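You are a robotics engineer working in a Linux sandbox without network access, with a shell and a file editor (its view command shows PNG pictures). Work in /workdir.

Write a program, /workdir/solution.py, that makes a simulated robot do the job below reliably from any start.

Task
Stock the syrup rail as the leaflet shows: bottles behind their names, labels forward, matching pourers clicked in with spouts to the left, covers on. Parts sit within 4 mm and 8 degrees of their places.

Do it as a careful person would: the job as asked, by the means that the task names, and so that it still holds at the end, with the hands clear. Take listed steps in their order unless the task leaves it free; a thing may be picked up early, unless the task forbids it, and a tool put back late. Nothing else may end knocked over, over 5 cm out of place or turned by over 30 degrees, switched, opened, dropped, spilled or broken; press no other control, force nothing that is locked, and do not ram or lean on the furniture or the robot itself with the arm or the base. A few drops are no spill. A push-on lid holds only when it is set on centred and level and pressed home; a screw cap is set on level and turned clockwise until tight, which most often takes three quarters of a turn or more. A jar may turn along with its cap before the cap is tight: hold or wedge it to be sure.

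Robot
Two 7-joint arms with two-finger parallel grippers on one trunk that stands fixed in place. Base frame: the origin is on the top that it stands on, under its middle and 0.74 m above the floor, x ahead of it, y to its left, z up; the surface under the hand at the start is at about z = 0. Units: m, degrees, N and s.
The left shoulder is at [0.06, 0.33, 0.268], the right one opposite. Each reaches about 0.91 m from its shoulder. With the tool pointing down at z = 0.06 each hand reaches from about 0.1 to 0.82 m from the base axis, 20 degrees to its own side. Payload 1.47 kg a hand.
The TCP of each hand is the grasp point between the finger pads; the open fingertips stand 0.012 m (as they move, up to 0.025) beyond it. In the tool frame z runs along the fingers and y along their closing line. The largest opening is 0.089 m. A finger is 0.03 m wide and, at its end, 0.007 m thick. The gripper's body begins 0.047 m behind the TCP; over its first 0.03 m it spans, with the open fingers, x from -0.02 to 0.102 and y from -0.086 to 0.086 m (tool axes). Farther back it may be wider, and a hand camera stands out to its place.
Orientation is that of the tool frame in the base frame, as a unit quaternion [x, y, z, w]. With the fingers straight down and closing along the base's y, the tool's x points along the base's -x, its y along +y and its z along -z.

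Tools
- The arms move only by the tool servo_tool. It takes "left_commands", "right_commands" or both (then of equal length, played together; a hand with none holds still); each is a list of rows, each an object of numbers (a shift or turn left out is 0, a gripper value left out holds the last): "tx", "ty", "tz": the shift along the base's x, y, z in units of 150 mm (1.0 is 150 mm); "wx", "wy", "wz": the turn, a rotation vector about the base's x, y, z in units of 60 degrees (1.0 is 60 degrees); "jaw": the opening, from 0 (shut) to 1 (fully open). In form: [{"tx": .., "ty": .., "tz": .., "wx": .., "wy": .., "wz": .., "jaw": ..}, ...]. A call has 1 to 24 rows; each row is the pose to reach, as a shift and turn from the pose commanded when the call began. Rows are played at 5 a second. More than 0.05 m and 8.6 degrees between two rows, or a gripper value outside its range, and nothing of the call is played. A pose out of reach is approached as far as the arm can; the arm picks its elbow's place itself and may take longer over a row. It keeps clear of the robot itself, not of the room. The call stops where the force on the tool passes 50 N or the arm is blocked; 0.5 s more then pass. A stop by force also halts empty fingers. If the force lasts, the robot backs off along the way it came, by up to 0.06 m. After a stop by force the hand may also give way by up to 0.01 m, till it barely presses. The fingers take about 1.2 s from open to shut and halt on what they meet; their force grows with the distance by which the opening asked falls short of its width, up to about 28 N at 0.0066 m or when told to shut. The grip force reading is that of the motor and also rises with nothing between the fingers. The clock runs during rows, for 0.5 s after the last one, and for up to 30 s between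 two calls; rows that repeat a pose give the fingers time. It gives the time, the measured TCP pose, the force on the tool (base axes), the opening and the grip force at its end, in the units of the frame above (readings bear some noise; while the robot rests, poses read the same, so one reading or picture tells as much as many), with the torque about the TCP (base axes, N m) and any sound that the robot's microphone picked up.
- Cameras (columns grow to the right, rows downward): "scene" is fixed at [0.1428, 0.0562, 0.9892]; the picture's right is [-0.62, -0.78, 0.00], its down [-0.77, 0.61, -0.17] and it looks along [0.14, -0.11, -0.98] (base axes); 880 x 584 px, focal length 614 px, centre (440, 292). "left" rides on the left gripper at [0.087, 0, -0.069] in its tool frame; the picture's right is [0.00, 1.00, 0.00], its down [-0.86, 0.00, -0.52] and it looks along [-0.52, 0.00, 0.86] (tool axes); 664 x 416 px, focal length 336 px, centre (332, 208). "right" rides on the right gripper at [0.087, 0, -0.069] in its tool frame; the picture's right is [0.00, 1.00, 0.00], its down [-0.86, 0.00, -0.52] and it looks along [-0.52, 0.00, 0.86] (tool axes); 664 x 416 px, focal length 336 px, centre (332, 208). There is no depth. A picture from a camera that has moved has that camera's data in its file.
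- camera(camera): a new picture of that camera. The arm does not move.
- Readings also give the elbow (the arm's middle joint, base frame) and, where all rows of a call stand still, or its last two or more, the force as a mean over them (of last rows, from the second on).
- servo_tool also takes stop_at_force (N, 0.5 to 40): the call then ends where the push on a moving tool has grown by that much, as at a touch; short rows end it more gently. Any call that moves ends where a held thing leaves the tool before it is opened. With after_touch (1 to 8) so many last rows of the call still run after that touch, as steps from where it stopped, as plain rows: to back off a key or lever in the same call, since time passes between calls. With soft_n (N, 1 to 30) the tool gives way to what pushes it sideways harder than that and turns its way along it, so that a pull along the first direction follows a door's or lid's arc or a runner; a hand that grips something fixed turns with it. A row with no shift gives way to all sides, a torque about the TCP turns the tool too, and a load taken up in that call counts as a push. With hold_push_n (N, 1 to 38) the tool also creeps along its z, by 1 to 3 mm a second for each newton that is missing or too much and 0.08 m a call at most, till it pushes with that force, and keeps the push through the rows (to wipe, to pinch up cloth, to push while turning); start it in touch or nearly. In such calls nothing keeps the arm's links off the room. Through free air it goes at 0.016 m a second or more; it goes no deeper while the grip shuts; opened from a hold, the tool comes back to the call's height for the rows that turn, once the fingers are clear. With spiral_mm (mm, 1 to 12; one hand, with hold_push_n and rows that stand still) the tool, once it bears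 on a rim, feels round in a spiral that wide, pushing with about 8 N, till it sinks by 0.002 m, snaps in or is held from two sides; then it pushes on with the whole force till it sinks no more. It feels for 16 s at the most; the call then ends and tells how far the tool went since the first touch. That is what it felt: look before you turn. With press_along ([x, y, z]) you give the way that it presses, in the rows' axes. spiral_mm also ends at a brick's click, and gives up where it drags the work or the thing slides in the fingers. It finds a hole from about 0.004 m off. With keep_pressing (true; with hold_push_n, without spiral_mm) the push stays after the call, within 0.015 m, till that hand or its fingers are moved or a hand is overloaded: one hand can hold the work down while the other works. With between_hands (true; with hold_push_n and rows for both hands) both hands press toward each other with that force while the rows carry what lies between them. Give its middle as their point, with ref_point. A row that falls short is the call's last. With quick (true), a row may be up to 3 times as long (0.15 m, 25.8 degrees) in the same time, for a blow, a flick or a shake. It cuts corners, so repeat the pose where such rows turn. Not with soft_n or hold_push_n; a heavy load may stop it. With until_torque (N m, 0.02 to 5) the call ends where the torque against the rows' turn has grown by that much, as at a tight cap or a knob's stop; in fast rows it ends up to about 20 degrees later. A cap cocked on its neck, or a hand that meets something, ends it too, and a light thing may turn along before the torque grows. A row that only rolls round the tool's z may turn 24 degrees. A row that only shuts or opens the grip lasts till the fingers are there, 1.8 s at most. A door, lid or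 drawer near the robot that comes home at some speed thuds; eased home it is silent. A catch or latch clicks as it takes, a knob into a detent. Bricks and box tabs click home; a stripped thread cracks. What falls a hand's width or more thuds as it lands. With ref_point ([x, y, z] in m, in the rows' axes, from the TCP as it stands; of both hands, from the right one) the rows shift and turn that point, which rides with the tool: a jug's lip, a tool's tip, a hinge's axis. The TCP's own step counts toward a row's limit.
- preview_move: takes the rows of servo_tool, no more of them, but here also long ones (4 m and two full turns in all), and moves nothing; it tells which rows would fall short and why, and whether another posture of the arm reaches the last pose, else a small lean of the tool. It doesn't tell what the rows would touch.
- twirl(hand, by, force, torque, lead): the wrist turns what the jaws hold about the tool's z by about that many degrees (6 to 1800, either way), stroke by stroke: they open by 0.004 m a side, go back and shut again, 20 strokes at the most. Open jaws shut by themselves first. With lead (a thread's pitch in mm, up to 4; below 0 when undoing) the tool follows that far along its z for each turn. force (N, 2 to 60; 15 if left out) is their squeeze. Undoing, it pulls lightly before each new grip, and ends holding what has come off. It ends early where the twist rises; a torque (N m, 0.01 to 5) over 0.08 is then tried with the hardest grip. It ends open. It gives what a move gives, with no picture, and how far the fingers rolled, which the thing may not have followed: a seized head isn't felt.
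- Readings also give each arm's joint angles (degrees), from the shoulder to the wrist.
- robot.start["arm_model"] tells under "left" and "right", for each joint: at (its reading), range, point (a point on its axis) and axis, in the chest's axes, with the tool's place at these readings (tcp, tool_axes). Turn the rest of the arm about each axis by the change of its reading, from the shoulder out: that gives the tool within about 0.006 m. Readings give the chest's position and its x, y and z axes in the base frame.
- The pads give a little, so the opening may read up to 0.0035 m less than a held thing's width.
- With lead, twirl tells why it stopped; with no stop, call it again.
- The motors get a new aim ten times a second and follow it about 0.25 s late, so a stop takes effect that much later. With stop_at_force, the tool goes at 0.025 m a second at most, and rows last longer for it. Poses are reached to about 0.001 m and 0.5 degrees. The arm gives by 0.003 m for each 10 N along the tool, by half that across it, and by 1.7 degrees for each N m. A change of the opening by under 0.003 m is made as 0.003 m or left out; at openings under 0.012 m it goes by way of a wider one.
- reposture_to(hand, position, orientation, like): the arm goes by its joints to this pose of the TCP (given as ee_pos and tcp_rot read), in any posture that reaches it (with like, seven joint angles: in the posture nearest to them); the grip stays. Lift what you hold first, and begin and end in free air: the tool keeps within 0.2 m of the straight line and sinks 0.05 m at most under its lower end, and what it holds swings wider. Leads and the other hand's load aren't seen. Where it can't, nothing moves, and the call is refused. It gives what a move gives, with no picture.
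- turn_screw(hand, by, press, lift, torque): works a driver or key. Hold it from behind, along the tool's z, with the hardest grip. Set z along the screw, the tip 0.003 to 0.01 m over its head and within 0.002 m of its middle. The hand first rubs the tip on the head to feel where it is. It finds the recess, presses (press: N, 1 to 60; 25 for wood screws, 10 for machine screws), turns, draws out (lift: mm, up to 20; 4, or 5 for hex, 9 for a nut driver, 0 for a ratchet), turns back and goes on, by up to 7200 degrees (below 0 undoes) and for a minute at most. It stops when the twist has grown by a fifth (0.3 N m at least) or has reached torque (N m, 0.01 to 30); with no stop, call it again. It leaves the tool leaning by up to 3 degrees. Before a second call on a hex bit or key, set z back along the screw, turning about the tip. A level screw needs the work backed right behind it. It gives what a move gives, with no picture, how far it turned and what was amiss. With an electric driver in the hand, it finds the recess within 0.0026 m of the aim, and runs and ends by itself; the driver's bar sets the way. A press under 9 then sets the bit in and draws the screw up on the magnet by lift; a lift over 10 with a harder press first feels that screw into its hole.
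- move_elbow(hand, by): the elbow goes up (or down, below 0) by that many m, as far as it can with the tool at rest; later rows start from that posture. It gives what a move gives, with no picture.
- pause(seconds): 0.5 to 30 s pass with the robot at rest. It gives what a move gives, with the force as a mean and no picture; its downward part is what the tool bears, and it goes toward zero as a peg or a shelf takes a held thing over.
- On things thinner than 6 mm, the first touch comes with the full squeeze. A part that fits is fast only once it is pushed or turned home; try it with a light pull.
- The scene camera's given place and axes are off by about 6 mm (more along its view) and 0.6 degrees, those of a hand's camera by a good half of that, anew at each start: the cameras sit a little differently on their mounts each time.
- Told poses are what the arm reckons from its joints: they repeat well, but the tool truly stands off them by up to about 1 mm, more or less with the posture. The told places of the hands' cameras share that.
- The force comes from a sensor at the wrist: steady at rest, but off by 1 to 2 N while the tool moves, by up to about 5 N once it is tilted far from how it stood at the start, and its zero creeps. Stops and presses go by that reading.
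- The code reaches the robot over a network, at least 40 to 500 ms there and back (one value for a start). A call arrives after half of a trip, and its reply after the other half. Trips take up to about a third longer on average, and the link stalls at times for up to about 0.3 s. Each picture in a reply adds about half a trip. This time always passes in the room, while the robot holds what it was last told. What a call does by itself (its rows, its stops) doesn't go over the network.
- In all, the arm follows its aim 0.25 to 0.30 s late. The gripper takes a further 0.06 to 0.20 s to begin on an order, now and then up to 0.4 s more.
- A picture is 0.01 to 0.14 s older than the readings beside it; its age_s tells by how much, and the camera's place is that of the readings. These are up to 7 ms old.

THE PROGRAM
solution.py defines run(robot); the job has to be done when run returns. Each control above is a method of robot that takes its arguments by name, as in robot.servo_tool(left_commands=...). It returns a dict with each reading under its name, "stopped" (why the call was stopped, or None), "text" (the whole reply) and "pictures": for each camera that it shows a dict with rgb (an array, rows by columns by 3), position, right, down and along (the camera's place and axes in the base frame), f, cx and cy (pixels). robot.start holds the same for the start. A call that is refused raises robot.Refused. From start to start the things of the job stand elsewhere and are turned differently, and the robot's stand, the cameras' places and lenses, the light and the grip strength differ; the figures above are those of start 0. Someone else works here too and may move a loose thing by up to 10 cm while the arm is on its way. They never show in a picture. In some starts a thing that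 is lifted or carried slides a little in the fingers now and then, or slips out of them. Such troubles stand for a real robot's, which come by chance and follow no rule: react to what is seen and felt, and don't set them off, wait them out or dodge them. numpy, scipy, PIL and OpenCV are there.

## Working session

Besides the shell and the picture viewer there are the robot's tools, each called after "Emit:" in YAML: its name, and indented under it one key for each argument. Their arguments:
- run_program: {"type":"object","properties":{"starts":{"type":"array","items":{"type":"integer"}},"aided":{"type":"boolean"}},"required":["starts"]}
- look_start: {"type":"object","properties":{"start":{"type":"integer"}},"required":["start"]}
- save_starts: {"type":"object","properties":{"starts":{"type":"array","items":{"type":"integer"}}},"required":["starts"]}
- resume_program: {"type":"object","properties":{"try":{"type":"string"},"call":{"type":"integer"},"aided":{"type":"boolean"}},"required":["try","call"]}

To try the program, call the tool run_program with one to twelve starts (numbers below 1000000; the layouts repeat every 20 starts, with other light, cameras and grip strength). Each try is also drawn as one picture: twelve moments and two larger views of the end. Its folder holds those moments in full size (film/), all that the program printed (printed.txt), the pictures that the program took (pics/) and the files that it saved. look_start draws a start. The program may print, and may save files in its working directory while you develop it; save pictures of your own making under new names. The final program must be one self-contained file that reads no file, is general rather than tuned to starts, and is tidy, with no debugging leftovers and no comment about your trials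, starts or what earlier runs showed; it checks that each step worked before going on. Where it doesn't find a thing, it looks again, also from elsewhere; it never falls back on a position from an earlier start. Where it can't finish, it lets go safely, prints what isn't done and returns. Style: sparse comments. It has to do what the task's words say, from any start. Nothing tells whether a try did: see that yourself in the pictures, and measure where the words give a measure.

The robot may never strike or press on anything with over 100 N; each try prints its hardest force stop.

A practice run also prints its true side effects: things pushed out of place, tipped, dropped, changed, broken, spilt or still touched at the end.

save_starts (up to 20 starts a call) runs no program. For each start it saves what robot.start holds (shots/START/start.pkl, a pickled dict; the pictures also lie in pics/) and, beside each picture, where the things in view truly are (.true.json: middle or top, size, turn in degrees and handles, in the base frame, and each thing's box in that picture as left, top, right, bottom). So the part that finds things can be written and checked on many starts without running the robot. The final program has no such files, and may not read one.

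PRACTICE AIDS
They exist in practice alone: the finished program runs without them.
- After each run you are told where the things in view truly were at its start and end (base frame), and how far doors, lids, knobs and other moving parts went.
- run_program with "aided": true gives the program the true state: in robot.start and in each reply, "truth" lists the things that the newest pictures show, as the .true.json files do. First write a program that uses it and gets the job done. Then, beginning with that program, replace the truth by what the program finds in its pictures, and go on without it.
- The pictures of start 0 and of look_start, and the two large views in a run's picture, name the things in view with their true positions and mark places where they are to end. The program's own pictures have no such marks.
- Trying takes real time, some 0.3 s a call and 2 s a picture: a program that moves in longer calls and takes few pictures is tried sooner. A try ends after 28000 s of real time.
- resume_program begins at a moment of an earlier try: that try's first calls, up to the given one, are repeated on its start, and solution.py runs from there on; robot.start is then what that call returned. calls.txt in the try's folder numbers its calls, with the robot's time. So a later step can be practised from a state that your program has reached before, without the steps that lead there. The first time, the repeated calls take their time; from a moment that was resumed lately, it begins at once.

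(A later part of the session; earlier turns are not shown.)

View /workdir/v/sc0.png

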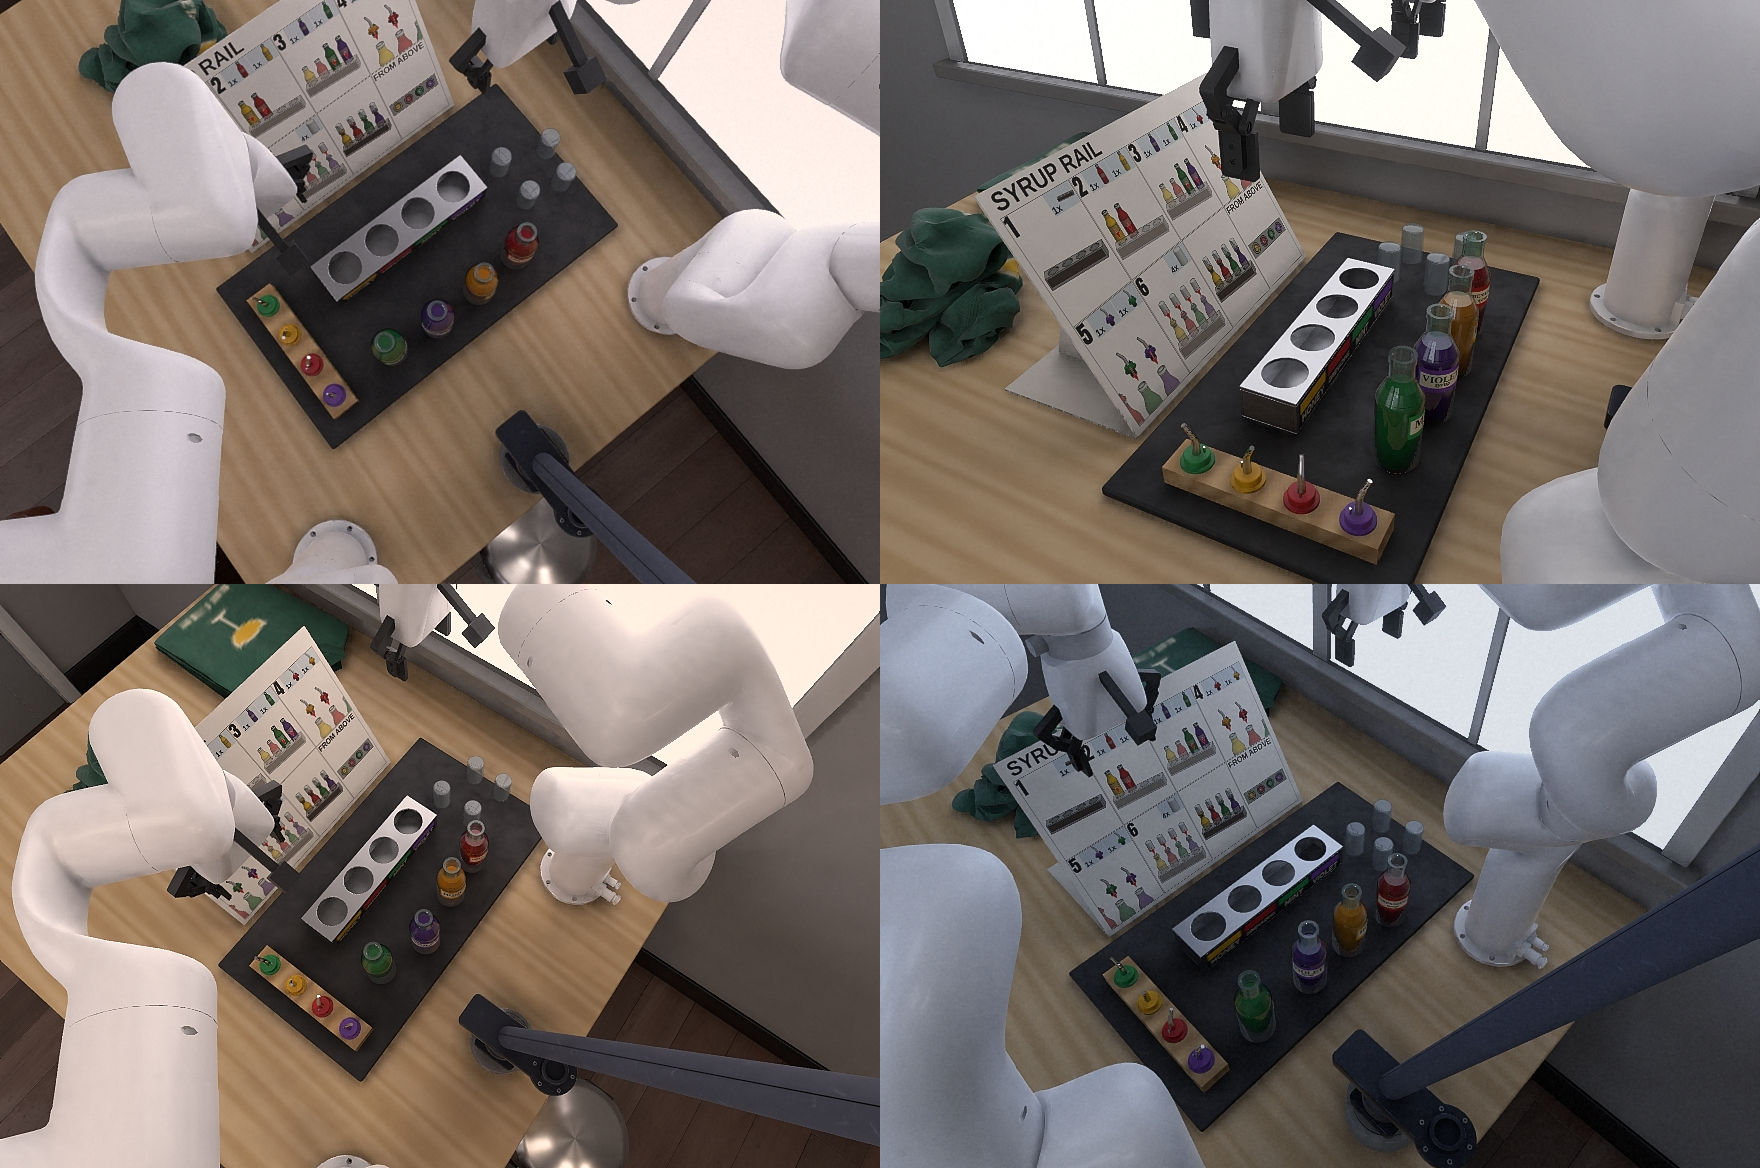

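View /workdir/v/sc1.png

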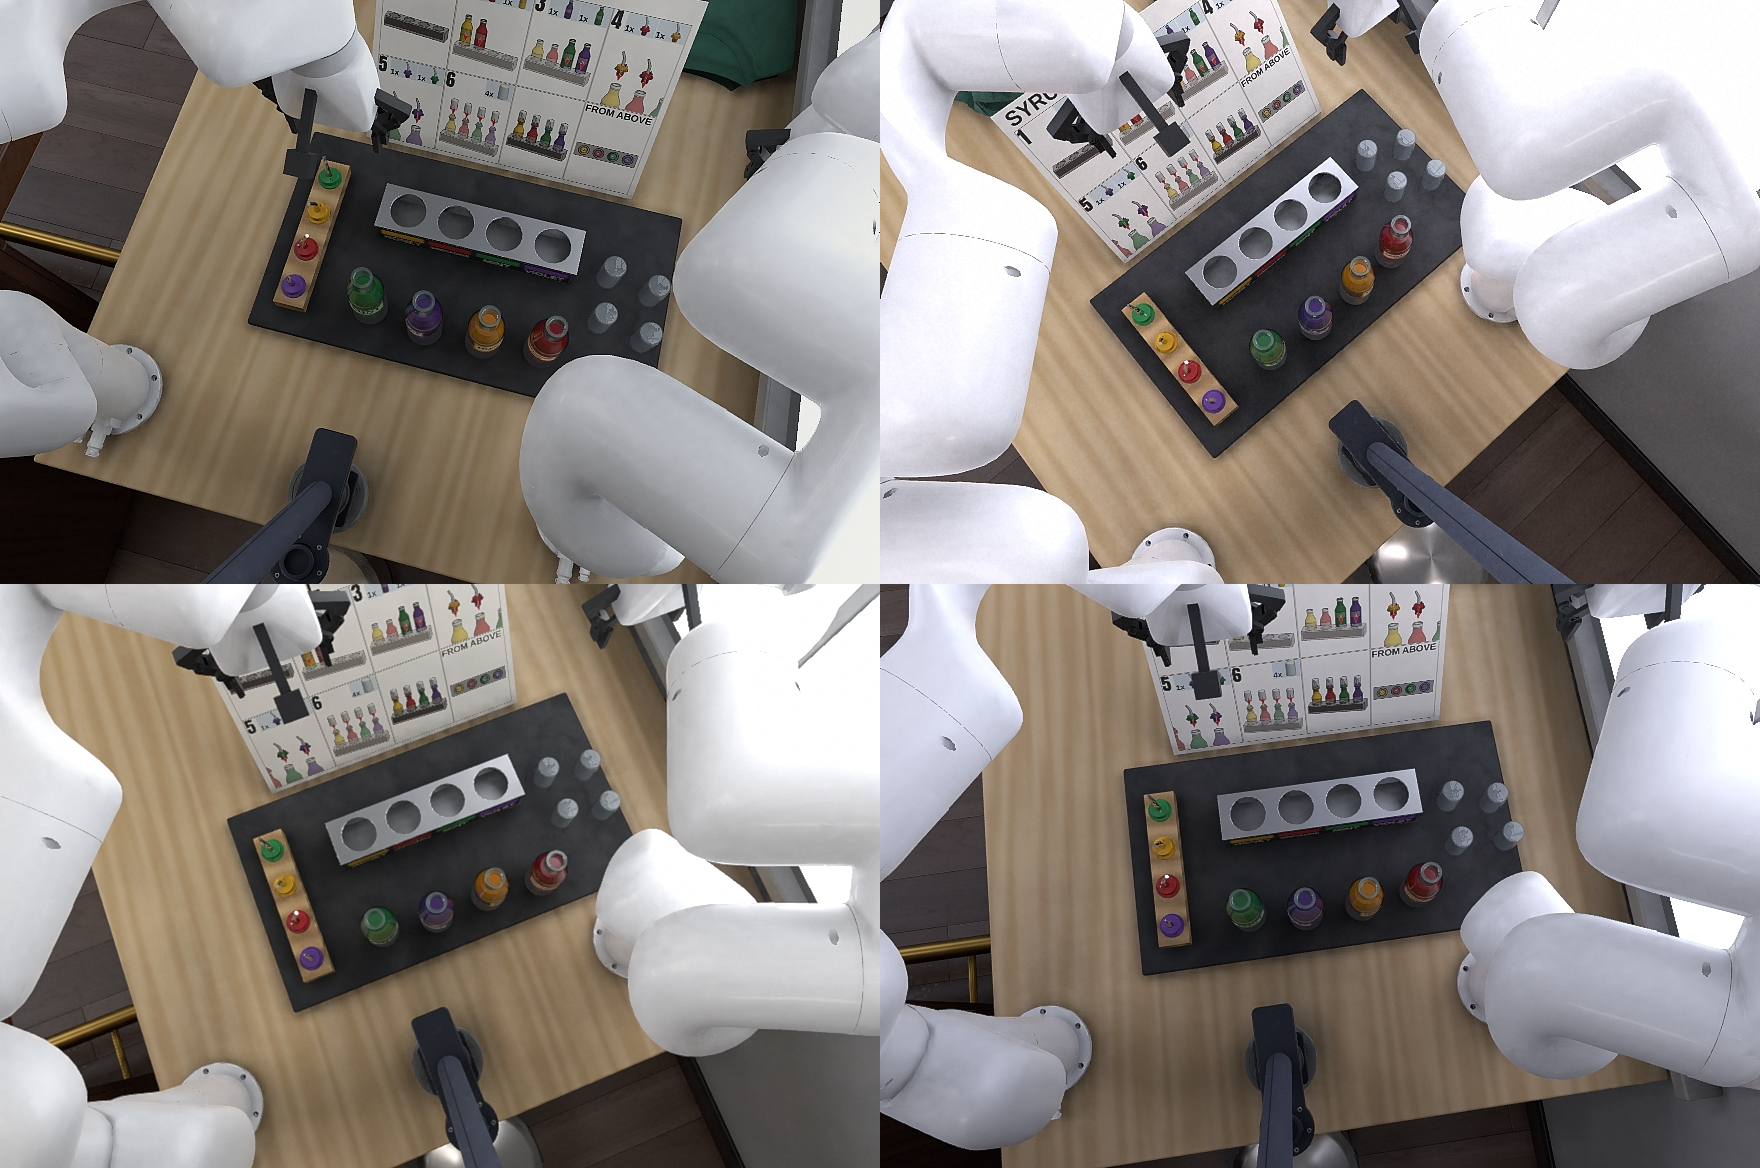

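View /workdir/v/sc3.png

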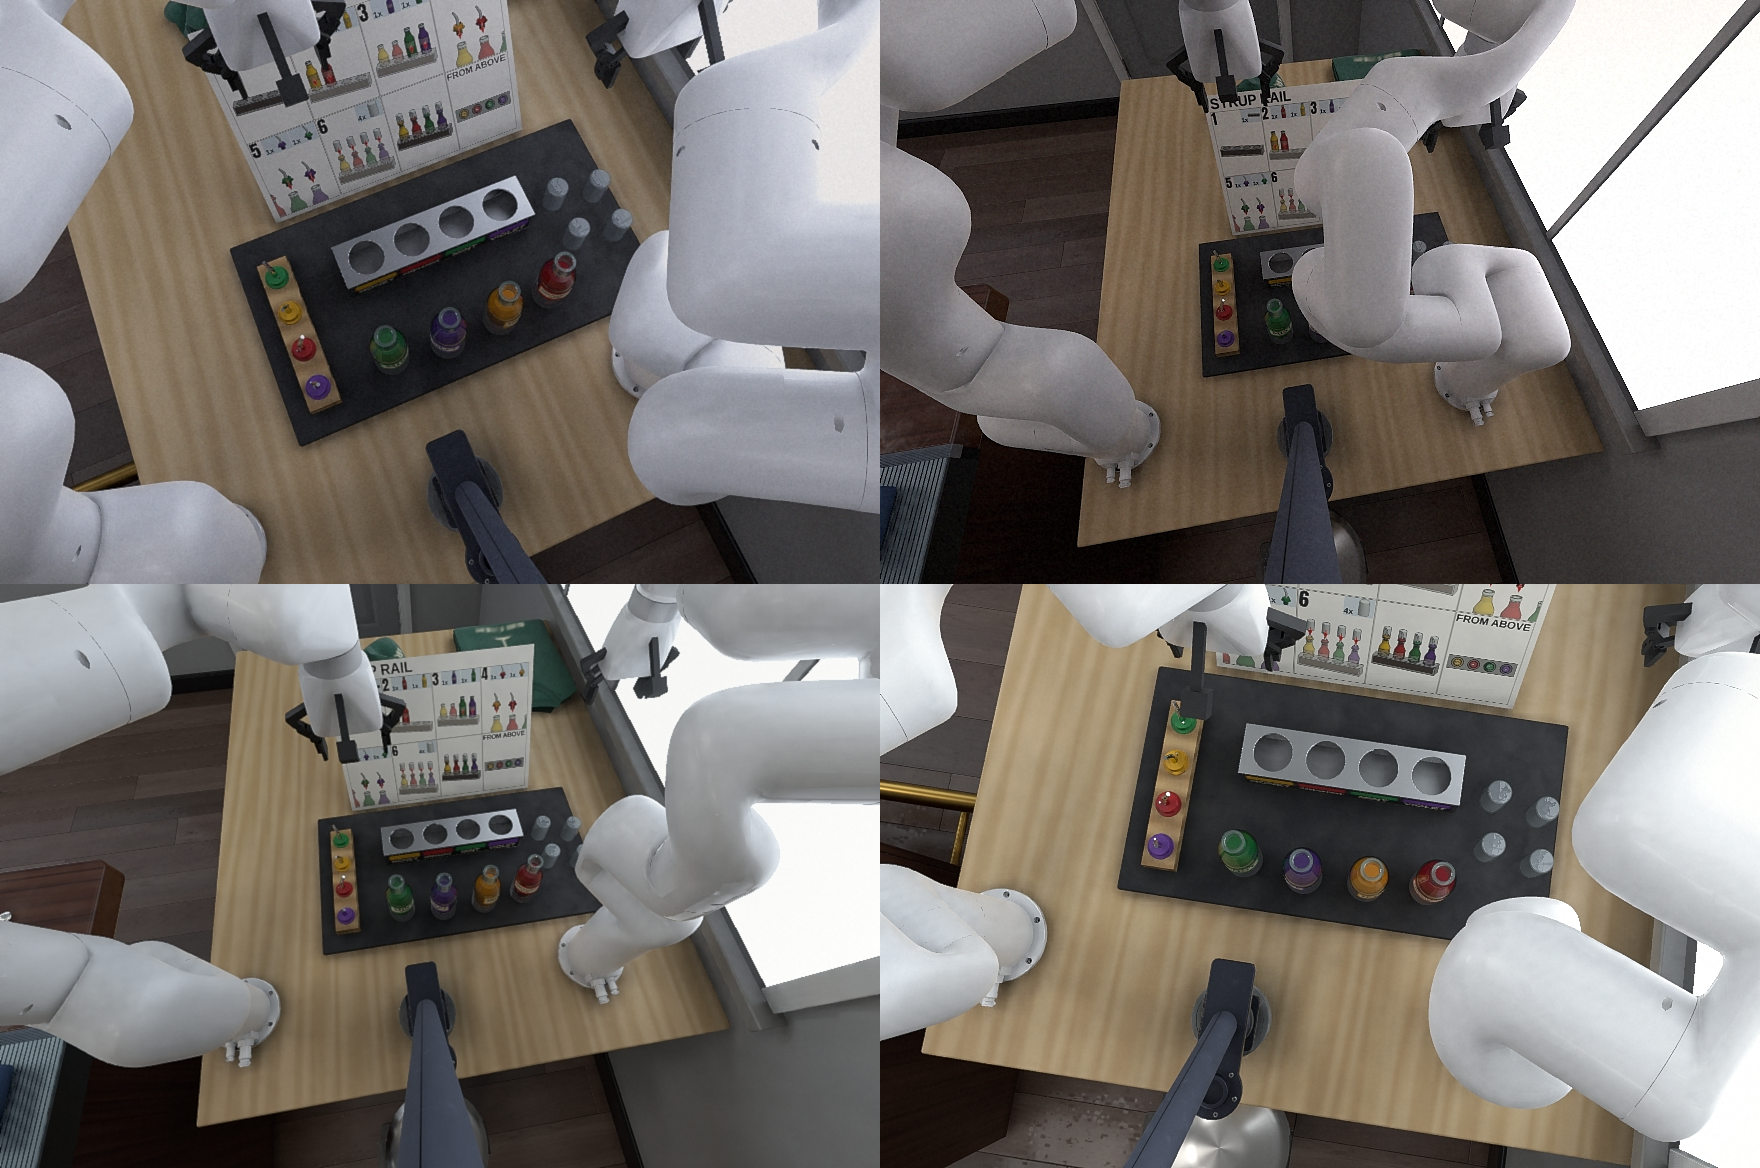

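```bash
cd /workdir; python3 -c "
import json,glob,pickle,numpy as np
for s in range(20):
    t=json.load(open(f'shots/{s}/pics/000_scene.true.json'))['things']
    st=pickle.load(open(f'shots/{s}/start.pkl','rb'))
    r=[x for x in t if x['name']=='syrup rail'][0]
    o=np.array(r['centre'][:2])
    print('---',s,'rail',r['centre'],r['yaw'], st['left_ee_pos'], st['right_ee_pos'], st['pictures']['scene']['position'],st['pictures']['scene']['f'],len(t))
    print('   ',' '.join(x['name'].replace('small ','').replace(' bottle','B').replace('dust cover','C').replace(' pourer','P')[:7]+'(%d,%d|%d)'%(*np.round((np.array(x['centre'][:2])-o)*1000),x['yaw']) for x in sorted(t,key=lambda x:x['name']) if x['name']!='syrup rail'))
"
```

```text
--- 0 rail [0.4, -0.055, 0.037] -90.0 [0.4542, 0.0892, 0.2774] [0.3986, -0.2352, 0.3611] [0.1428 0.0562 0.9892] 614.3 16
    black p(-45,0|-90) C(-90,-260|-90) C(-78,-196|-90) C(-31,-277|-142) C(-8,-196|-90) greenP(32,235|-150) pourer (-55,235|-90) purpleP(-142,235|40) redP(-84,235|110) grenadi(-139,-125|-115) honeyB(-147,-42|-50) mintB(-139,125|-75) violetB(-149,42|-140) syrup l(225,0|-90) yellowP(-26,235|-20)
--- 1 rail [0.4, -0.055, 0.037] -90.0 [0.3782, 0.1007, 0.3548] [0.3771, -0.2676, 0.3482] [0.0895 0.6051 0.5955] 757.8 16
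    black p(-45,0|-90) C(-97,-266|-123) C(-78,-196|-90) C(-20,-260|-90) C(-8,-196|-90) greenP(32,235|-150) pourer (-55,235|-90) purpleP(-142,235|40) redP(-84,235|110) grenadi(-139,-125|-115) honeyB(-147,-42|-50) mintB(-139,125|-75) violetB(-149,42|-140) syrup l(225,0|-90) yellowP(-26,235|-20)
--- 2 rail [0.35, -0.105, 0.037] -90.0 [0.3884, 0.0473, 0.3197] [0.3927, -0.3175, 0.3664] [0.0367 0.1188 0.9503] 559.1 16
    black p(-45,0|-90) C(-91,-276|-52) C(-78,-196|-90) C(-28,-277|-57) C(-8,-196|-90) greenP(32,235|-150) pourer (-55,235|-90) purpleP(-142,235|40) redP(-84,235|110) grenadi(-126,-129|-99) honeyB(-133,-53|-123) mintB(-119,128|43) violetB(-149,42|-140) syrup l(225,0|-90) yellowP(-26,235|-20)
--- 3 rail [0.35, -0.105, 0.037] -90.0 [0.5133, -0.0181, 0.2927] [0.3848, -0.3634, 0.3493] [-0.1161  0.2247  0.8198] 608.8 16
    black p(-45,0|-90) C(-90,-260|-90) C(-78,-196|-90) C(-20,-260|-90) C(-23,-188|36) greenP(32,235|-150) pourer (-55,235|-90) purpleP(-142,235|40) redP(-84,235|110) grenadi(-156,-127|-139) honeyB(-147,-42|-50) mintB(-150,145|14) violetB(-149,42|-140) syrup l(225,0|-90) yellowP(-26,235|-20)
--- 4 rail [0.4, -0.105, 0.037] -90.0 [0.3852, 0.0707, 0.2832] [0.459, -0.4472, 0.2645] [ 0.0142 -0.1328  0.98  ] 710.7 16
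    black p(-45,0|-90) C(-90,-260|-90) C(-78,-196|-90) C(-20,-260|-90) C(-8,-196|-90) greenP(32,235|-150) pourer (-55,235|-90) purpleP(-142,235|40) redP(-84,235|110) grenadi(-139,-125|-115) honeyB(-147,-42|-50) mintB(-139,125|-75) violetB(-149,42|-140) syrup l(225,0|-90) yellowP(-26,235|-20)
--- 5 rail [0.35, -0.105, 0.037] -90.0 [0.4622, -0.0268, 0.3379] [0.4171, -0.3336, 0.2656] [0.0583 0.0512 0.971 ] 624.3 16
    black p(-45,0|-90) C(-90,-260|-90) C(-65,-199|164) C(-20,-260|-90) C(6,-200|120) greenP(32,235|-150) pourer (-55,235|-90) purpleP(-142,235|40) redP(-84,235|110) grenadi(-139,-125|-115) honeyB(-147,-42|-50) mintB(-139,125|-75) violetB(-149,42|-140) syrup l(225,0|-90) yellowP(-26,235|-20)
--- 6 rail [0.35, -0.105, 0.037] -90.0 [0.4631, 0.0088, 0.3667] [0.4118, -0.4055, 0.2836] [ 0.0826 -0.0108  0.9901] 653.1 16
    black p(-45,0|-90) C(-90,-260|-90) C(-78,-196|-90) C(-20,-260|-90) C(-8,-196|-90) greenP(32,235|-150) pourer (-55,235|-90) purpleP(-142,235|40) redP(-84,235|110) grenadi(-156,-127|-124) honeyB(-147,-42|-50) mintB(-139,125|-75) violetB(-149,42|-140) syrup l(225,0|-90) yellowP(-26,235|-20)
--- 7 rail [0.35, -0.105, 0.037] -90.0 [0.4626, 0.0029, 0.3341] [0.4275, -0.4349, 0.3396] [ 0.0452 -0.0524  1.0203] 687.1 16
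    black p(-45,0|-90) C(-81,-271|-31) C(-78,-196|-90) C(-20,-260|-90) C(-8,-196|-90) greenP(32,235|-150) pourer (-55,235|-90) purpleP(-142,235|40) redP(-84,235|110) grenadi(-139,-125|-115) honeyB(-147,-42|-50) mintB(-139,125|-75) violetB(-149,42|-140) syrup l(225,0|-90) yellowP(-26,235|-20)
--- 8 rail [0.35, -0.105, 0.037] -90.0 [0.4631, 0.007, 0.2634] [0.3741, -0.3809, 0.3079] [ 0.0948 -0.0648  0.9935] 631.7 16
    black p(-45,0|-90) C(-90,-260|-90) C(-78,-196|-90) C(-20,-260|-90) C(6,-200|163) greenP(32,235|-150) pourer (-55,235|-90) purpleP(-142,235|40) redP(-84,235|110) grenadi(-158,-130|142) honeyB(-147,-42|-50) mintB(-139,125|-75) violetB(-149,42|-140) syrup l(225,0|-90) yellowP(-26,235|-20)
--- 9 rail [0.35, -0.105, 0.037] -90.0 [0.3189, 0.0358, 0.3716] [0.3837, -0.3718, 0.2999] [-0.1471  0.2889  0.7917] 727.7 16
    black p(-45,0|-90) C(-90,-260|-90) C(-78,-196|-90) C(-20,-260|-90) C(-8,-196|-90) greenP(32,235|-150) pourer (-55,235|-90) purpleP(-142,235|40) redP(-84,235|110) grenadi(-128,-128|-177) honeyB(-147,-42|-50) mintB(-139,125|-75) violetB(-149,42|-140) syrup l(225,0|-90) yellowP(-26,235|-20)
--- 10 rail [0.35, -0.105, 0.037] -90.0 [0.3887, 0.0488, 0.3199] [0.3688, -0.3705, 0.3331] [ 0.0454 -0.0271  0.9838] 650.8 16
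    black p(-45,0|-90) C(-76,-268|139) C(-61,-196|165) C(-20,-260|-90) C(-8,-196|-90) greenP(32,235|-150) pourer (-55,235|-90) purpleP(-142,235|40) redP(-84,235|110) grenadi(-139,-125|-115) honeyB(-147,-42|-50) mintB(-139,125|-75) violetB(-149,42|-140) syrup l(225,0|-90) yellowP(-26,235|-20)
--- 11 rail [0.35, -0.105, 0.037] -90.0 [0.4612, 0.0357, 0.2419] [0.4528, -0.4382, 0.2978] [-0.1064  0.2788  0.8579] 642.6 16
    black p(-45,0|-90) C(-79,-270|-179) C(-95,-210|-25) C(-20,-260|-90) C(-8,-196|-90) greenP(32,235|-150) pourer (-55,235|-90) purpleP(-142,235|40) redP(-84,235|110) grenadi(-139,-125|-115) honeyB(-147,-42|-50) mintB(-139,125|-75) violetB(-149,42|-140) syrup l(225,0|-90) yellowP(-26,235|-20)
--- 12 rail [0.35, -0.105, 0.037] -90.0 [0.5013, 0.0174, 0.3141] [0.3429, -0.3536, 0.3362] [0.006  0.0339 0.9477] 657.4 16
    black p(-45,0|-90) C(-90,-260|-90) C(-78,-196|-90) C(-20,-260|-90) C(-8,-196|-90) greenP(32,235|-150) pourer (-55,235|-90) purpleP(-142,235|40) redP(-84,235|110) grenadi(-139,-125|-115) honeyB(-147,-42|-50) mintB(-139,125|-75) violetB(-149,42|-140) syrup l(225,0|-90) yellowP(-26,235|-20)
--- 13 rail [0.35, -0.105, 0.037] -90.0 [0.493, 0.0328, 0.3545] [0.3911, -0.3249, 0.311] [-0.0953 -0.011   0.7828] 399.3 13
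    black p(-45,0|-90) C(-20,-260|-90) C(-8,-196|-90) greenP(32,235|-150) pourer (-55,235|-90) purpleP(-142,235|40) redP(-84,235|110) grenadi(-139,-125|-115) mintB(-139,125|-75) violetB(-149,42|-140) syrup l(225,0|-90) yellowP(-26,235|-20)
--- 14 rail [0.35, -0.105, 0.037] -90.0 [0.3883, 0.0523, 0.2963] [0.4742, -0.4267, 0.265] [-0.0954 -0.0111  0.7827] 408.5 16
    black p(-45,0|-90) C(-90,-260|-90) C(-78,-196|-90) C(-20,-260|-90) C(-8,-196|-90) greenP(32,235|-150) pourer (-55,235|-90) purpleP(-142,235|40) redP(-84,235|110) grenadi(-139,-125|-115) honeyB(-147,-42|-50) mintB(-139,125|-75) violetB(-149,42|-140) syrup l(225,0|-90) yellowP(-26,235|-20)
--- 15 rail [0.35, -0.105, 0.037] -90.0 [0.3892, 0.0423, 0.2842] [0.4596, -0.4467, 0.2718] [ 0.0682 -0.1057  1.0349] 759.6 16
    black p(-45,0|-90) C(-90,-260|-90) C(-78,-196|-90) C(-20,-260|-90) C(-8,-196|-90) greenP(32,235|-150) pourer (-55,235|-90) purpleP(-142,235|40) redP(-84,235|110) grenadi(-139,-125|-115) honeyB(-147,-42|-50) mintB(-139,125|-75) violetB(-149,42|-140) syrup l(225,0|-90) yellowP(-26,235|-20)
--- 16 rail [0.35, -0.105, 0.037] -90.0 [0.4629, -0.0064, 0.2803] [0.4161, -0.3411, 0.3351] [0.0438 0.0357 0.9711] 628.8 16
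    black p(-45,0|-90) C(-90,-260|-90) C(-78,-196|-90) C(-20,-260|-90) C(-8,-196|-90) greenP(32,235|-150) pourer (-55,235|-90) purpleP(-142,235|40) redP(-84,235|110) grenadi(-139,-125|-115) honeyB(-147,-42|-50) mintB(-139,125|-75) violetB(-149,42|-140) syrup l(225,0|-90) yellowP(-26,235|-20)
--- 17 rail [0.35, -0.105, 0.037] -90.0 [0.3189, 0.0348, 0.3722] [0.3797, -0.3604, 0.3447] [-0.1148  0.3375  0.7748] 678.5 16
    black p(-45,0|-90) C(-90,-260|-90) C(-78,-196|-90) C(-20,-260|-90) C(-8,-196|-90) greenP(32,235|-150) pourer (-55,235|-90) purpleP(-142,235|40) redP(-84,235|110) grenadi(-139,-125|-115) honeyB(-147,-42|-50) mintB(-139,125|-75) violetB(-149,42|-140) syrup l(225,0|-90) yellowP(-26,235|-20)
--- 18 rail [0.35, -0.105, 0.037] -90.0 [0.4624, -0.0174, 0.2757] [0.3437, -0.3929, 0.3663] [0.0035 0.0673 0.9554] 644.4 16
    black p(-45,0|-90) C(-90,-260|-90) C(-78,-196|-90) C(-20,-260|-90) C(-8,-196|-90) greenP(32,235|-150) pourer (-55,235|-90) purpleP(-142,235|40) redP(-84,235|110) grenadi(-139,-125|-115) honeyB(-147,-42|-50) mintB(-139,125|-75) violetB(-149,42|-140) syrup l(225,0|-90) yellowP(-26,235|-20)
--- 19 rail [0.35, -0.105, 0.037] -90.0 [0.4627, -0.0059, 0.3088] [0.4503, -0.3991, 0.3449] [-0.1452  0.2918  0.8383] 651.5 16
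    black p(-45,0|-90) C(-90,-260|-90) C(-78,-196|-90) C(-20,-260|-90) C(-8,-196|-90) greenP(32,235|-150) pourer (-55,235|-90) purpleP(-142,235|40) redP(-84,235|110) grenadi(-139,-125|-115) honeyB(-147,-42|-50) mintB(-139,125|-75) violetB(-149,42|-140) syrup l(225,0|-90) yellowP(-26,235|-20)
```

```bash
cd /workdir; cat > lib0.py <<'E'
import pickle,numpy as np,cv2
from PIL import Image
def proj(p,X):
    X=np.asarray(X,float)-p['position']
    z=X@p['along']
    return np.stack([p['cx']+p['f']*(X@p['right'])/z,p['cy']+p['f']*(X@p['down'])/z],-1)
def rect(p,o,u,v,nu,nv):
    a,b=np.meshgrid(np.linspace(0,1,nu),np.linspace(0,1,nv))
    X=np.array(o)+a[...,None]*np.array(u)+b[...,None]*np.array(v)
    q=proj(p,X).astype(np.float32)
    return cv2.remap(p['rgb'],q[...,0],q[...,1],cv2.INTER_CUBIC)
E
python3 -c "
from lib0 import *
import json
ims=[]
for s,c in [(1,'scene'),(0,'left'),(0,'right'),(9,'left')]:
    st=pickle.load(open(f'shots/{s}/start.pkl','rb'))
    t=json.load(open(f'shots/{s}/pics/000_scene.true.json'))['things']
    L=[x for x in t if x['name']=='syrup leaflet'][0]['centre']
    ims.append(rect(st['pictures'][c],[L[0]+0.03,L[1]+0.22,0.27],[0,-0.44,0],[-0.13,0,-0.27],900,620))
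Image.fromarray(np.vstack([np.hstack(ims[:2]),np.hstack(ims[2:])])).save('v/leaf.png')
"
```

```text
(no output)
```

View /workdir/v/leaf.png

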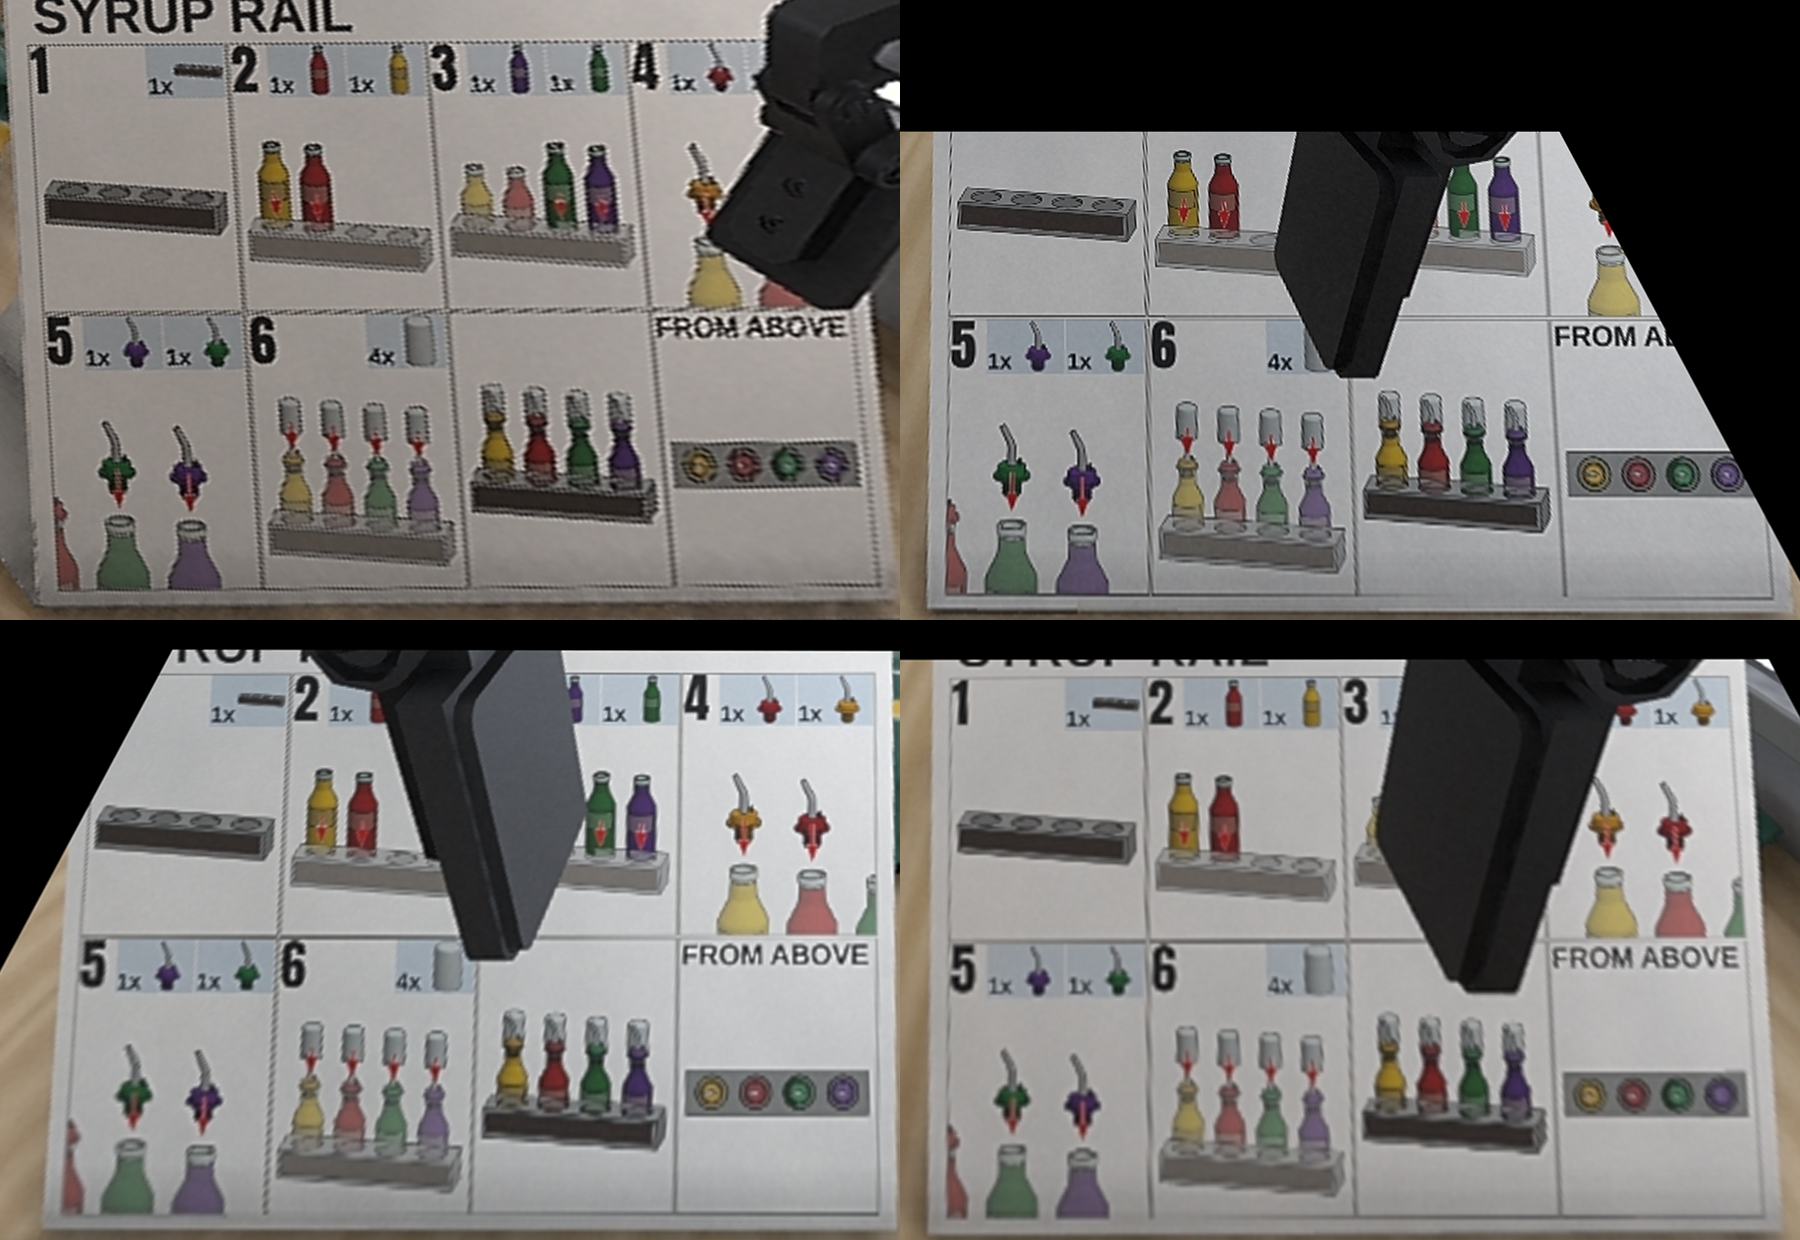

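Emit:
look_start:
  start: 1

```text
time: 0.0
left_ee_pos: [0.3782, 0.1007, 0.3548]
left_tcp_rot: [0.0, 1.0, -0.001, 0.001]
left_force: [0.0, 0.0, 0.0]
left_wrist_torque: [0.0, 0.0, 0.0]
left_grip_width: 0.0889
left_grasp_force: 0.0
left_joint angles: [49.3, -17.0, -11.2, 113.2, -3.3, 83.3, -141.1]
left_elbow: [0.044, 0.364, 0.563]
right_ee_pos: [0.3771, -0.2676, 0.3482]
right_tcp_rot: [-0.001, 1.0, 0.0, 0.0]
right_force: [0.0, 0.0, 0.0]
right_wrist_torque: [0.0, 0.0, 0.0]
right_grip_width: 0.0889
right_grasp_force: 0.0
right_joint angles: [-54.3, -46.9, 41.2, 123.0, 28.9, 95.1, 159.3]
right_elbow: [-0.021, -0.1581, 0.4972]
chest position: [-0.0001, -0.0001, 0.2679]
chest axes: [[1.0, 0.0004, 0.0], [-0.0004, 1.0, 0.0], [0.0, 0.0, 1.0]]
pictures: runs/002_start1/pics/000_scene.png, runs/002_start1/pics/000_right.png, runs/002_start1/pics/000_left.png
```

View /workdir/runs/002_start1/pics/000_scene.png

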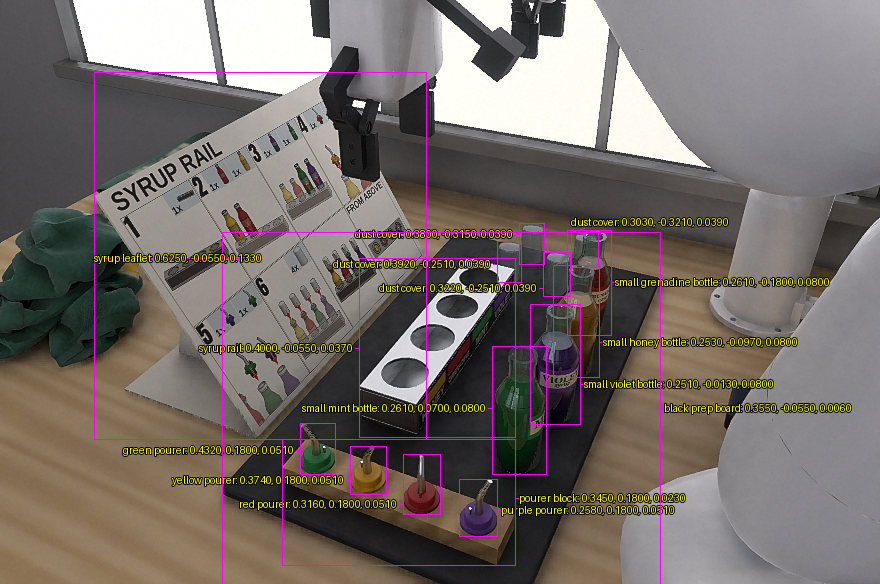

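```bash
cd /workdir; python3 -c "
from lib0 import *
st=pickle.load(open(f'shots/1/start.pkl','rb'))
im=st['pictures']['scene']['rgb'][210:584,230:680]
Image.fromarray(cv2.resize(im,None,fx=3.5,fy=3.5,interpolation=cv2.INTER_CUBIC)).save('v/a.png')
"; ls -R runs
```

```text
runs:
002_start1

runs/002_start1:
pics

runs/002_start1/pics:
000_left.json
000_left.png
000_right.json
000_right.png
000_scene.json
000_scene.png
```

View /workdir/v/a.png

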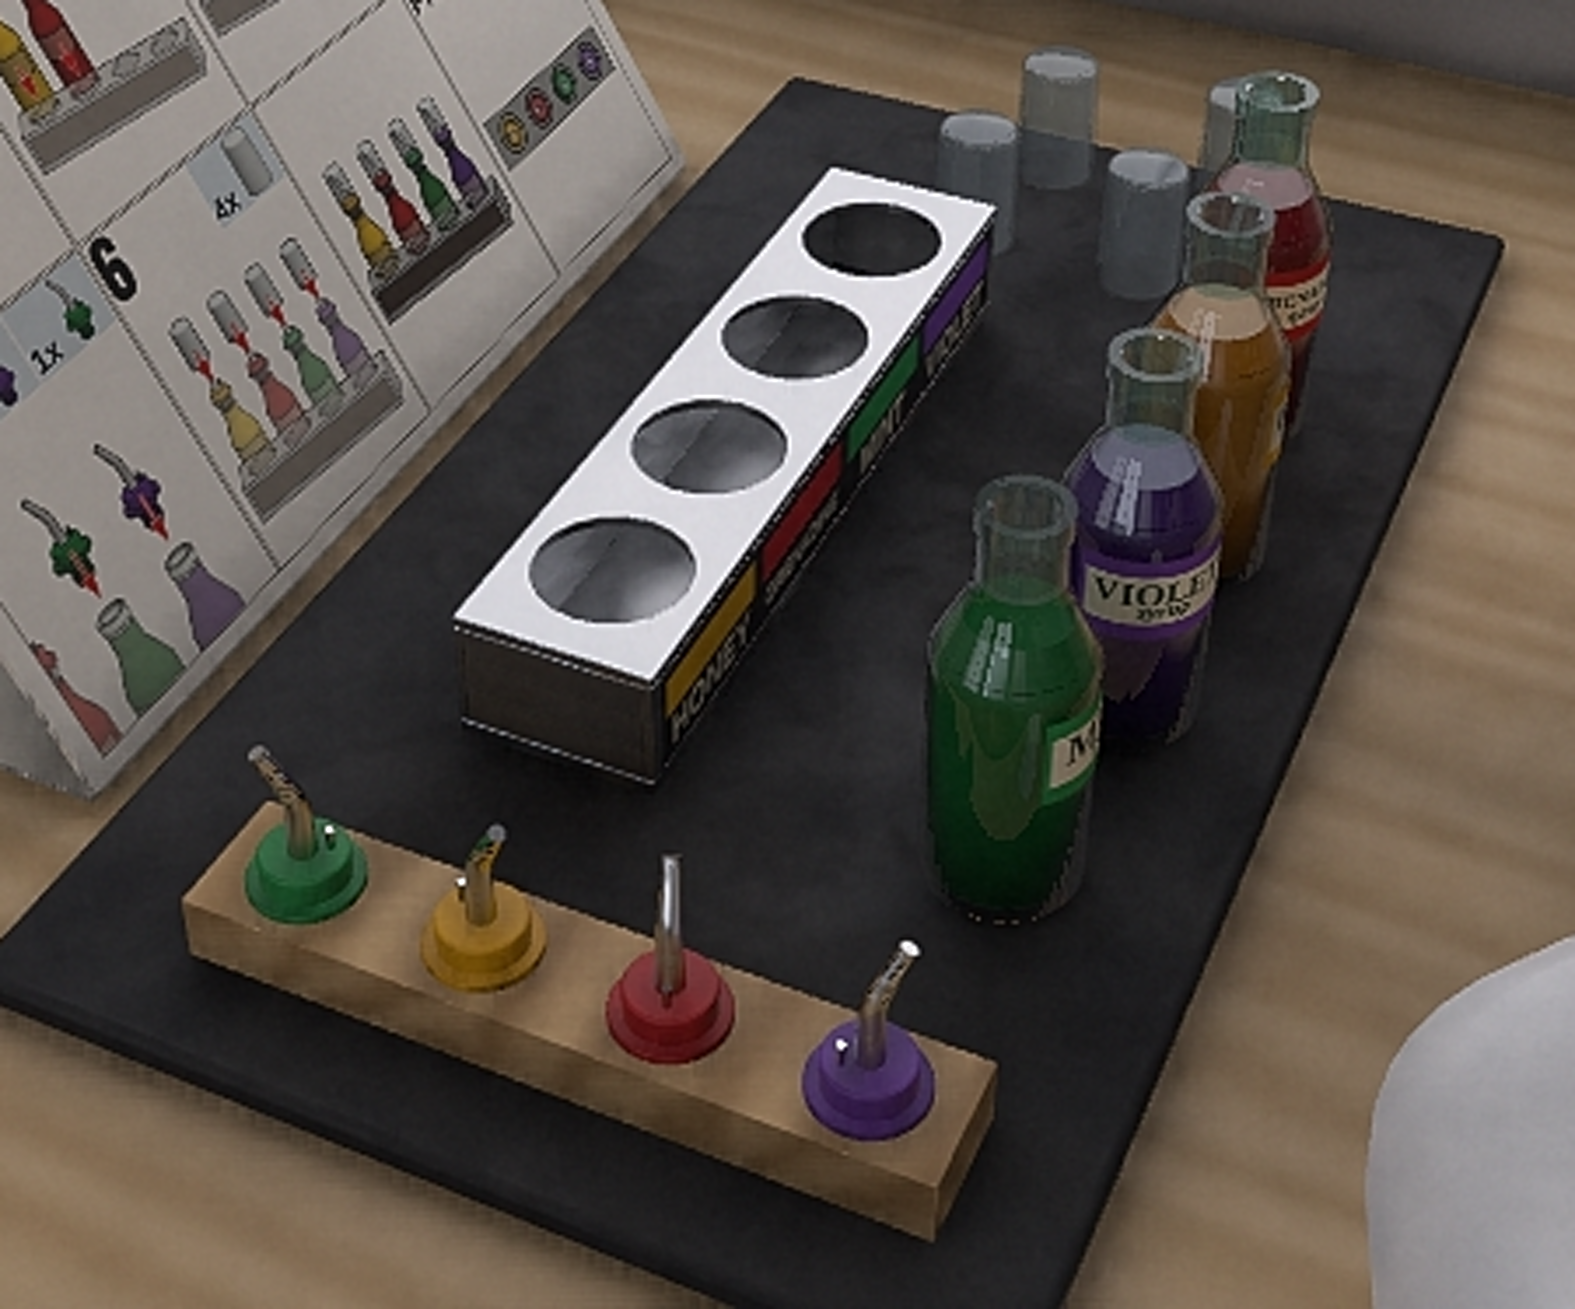

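```bash
cd /workdir; cat > base0.py <<'E'
import numpy as np, cv2, pickle
from scipy.spatial.transform import Rotation as Rot
SH={'left':np.array([0.06,0.33]),'right':np.array([0.06,-0.33])}
def down(psi,tilt=0.0):
    a=np.radians(psi); x=np.array([np.cos(a),np.sin(a),0]); z=np.array([0,0,-1.]); y=np.cross(z,x)
    return np.column_stack([x,y,z])@Rot.from_euler('y',-tilt,degrees=True).as_matrix()
def wrap(a): return (a+180)%360-180
class Bot:
    def __init__(s,robot):
        s.r=robot; s.last=robot.start; s.n=0
    def pos(s,h): return np.array(s.last[h+'_ee_pos'],float)
    def R(s,h): return Rot.from_quat(s.last[h+'_tcp_rot']).as_matrix()
    def q(s,h): return np.array(s.last[h+'_joint angles'],float)
    def psi_tilt(s,h):
        R=s.R(h); y=R[:,1]
        psi=np.degrees(np.arctan2(y[1],y[0]))+90
        z=R[:,2]; a=np.radians(psi)
        return psi, np.degrees(np.arctan2(-(z[0]*np.cos(a)+z[1]*np.sin(a)),-z[2]))
    def call(s,name,**k):
        r=getattr(s.r,name)(**k)
        if 'left_ee_pos' in r: s.last=r
        return r
    def go(s,h,p,psi=None,tilt=0.0,jaw=None,step=0.035,turn=7.5,**k):
        p=np.array(p,float); p0=s.pos(h); ps0,t0=s.psi_tilt(h)
        if psi is None: psi=ps0
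        az=lambda v: np.degrees(np.arctan2(v[1]-SH[h][1],v[0]-SH[h][0]))
        sg=1 if h=='left' else -1
        d=wrap(psi-ps0); j=s.q(h)[6]+sg*(d-wrap(az(p)-az(p0)))
        if j>180: d-=360*sg
        elif j<-180: d+=360*sg
        n=max(1,int(np.ceil(max(np.linalg.norm(p-p0)/step,np.hypot(d,tilt-t0)/turn))))
        P=[(p0+(p-p0)*i/n,down(ps0+d*i/n,t0+(tilt-t0)*i/n)) for i in range(1,n+1)]
        for i in range(0,n,20):
            c0=s.pos(h); R0=s.R(h); rows=[]
            for a,R in P[i:i+20]:
                t=(a-c0)/0.15; w=Rot.from_matrix(R@R0.T).as_rotvec(degrees=True)/60
                row=dict(zip(('tx','ty','tz','wx','wy','wz'),map(float,[*t,*w])))
                if jaw is not None: row['jaw']=jaw
                rows.append(row)
            r=s.call('servo_tool',**{h+'_commands':rows},**k)
            if r['stopped']: print('STOP',r['stopped']); break
        print('go',h,np.round(p,3),round(psi),tilt,'err',np.round((s.pos(h)-p)*1000,1),round(wrap(s.psi_tilt(h)[0]-psi),1),s.q(h),'t',s.last['time'])
        return r
    def shot(s,c,name):
        r=s.call('camera',camera=c)
        pickle.dump({k:v for k,v in r.items()},open(f'shot_{name}.pkl','wb'))
        return r
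E
cat base0.py > solution.py; cat >> solution.py <<'E'
def run(robot):
    b=Bot(robot)
    print([x for x in dir(robot) if not x.startswith('_')])
    r=b.go('right',[0.3,-0.40,0.36],90)
    print(r['text'],r.keys(),r['pictures'].keys())
    r=b.go('left',[0.38,0.18,0.27],180)
    r=b.shot('left','a0'); print(r['text'],r.keys())
    b.go('left',[0.40,0.18,0.13],180); b.shot('left','a1')
    b.go('left',[0.345,0.16,0.13],270); b.shot('left','a2')
    b.go('left',[0.345,0.18,0.13],360); b.shot('left','a3')
    b.go('left',[0.345,0.18,0.25],360)
    b.go('left',[0.40,-0.055,0.25],360); b.shot('left','a4')
    b.go('left',[0.40,-0.055,0.25],270); b.shot('left','a5')
    b.go('left',[0.42,-0.055,0.25],180); b.shot('left','a6')
    b.go('left',[0.25,-0.013,0.20],180); b.shot('left','a7')
    b.go('left',[0.25,-0.055,0.30],180); b.shot('left','a8')
    b.go('left',[0.30,0.30,0.30],270)
    b.go('right',[0.35,-0.28,0.25],90)
    b.go('right',[0.35,-0.28,0.12],180); b.shot('right','a9')
    b.go('right',[0.35,-0.28,0.30],180); b.shot('right','a10')
    b.shot('scene','a11')
E
```

```text
(no output)
```

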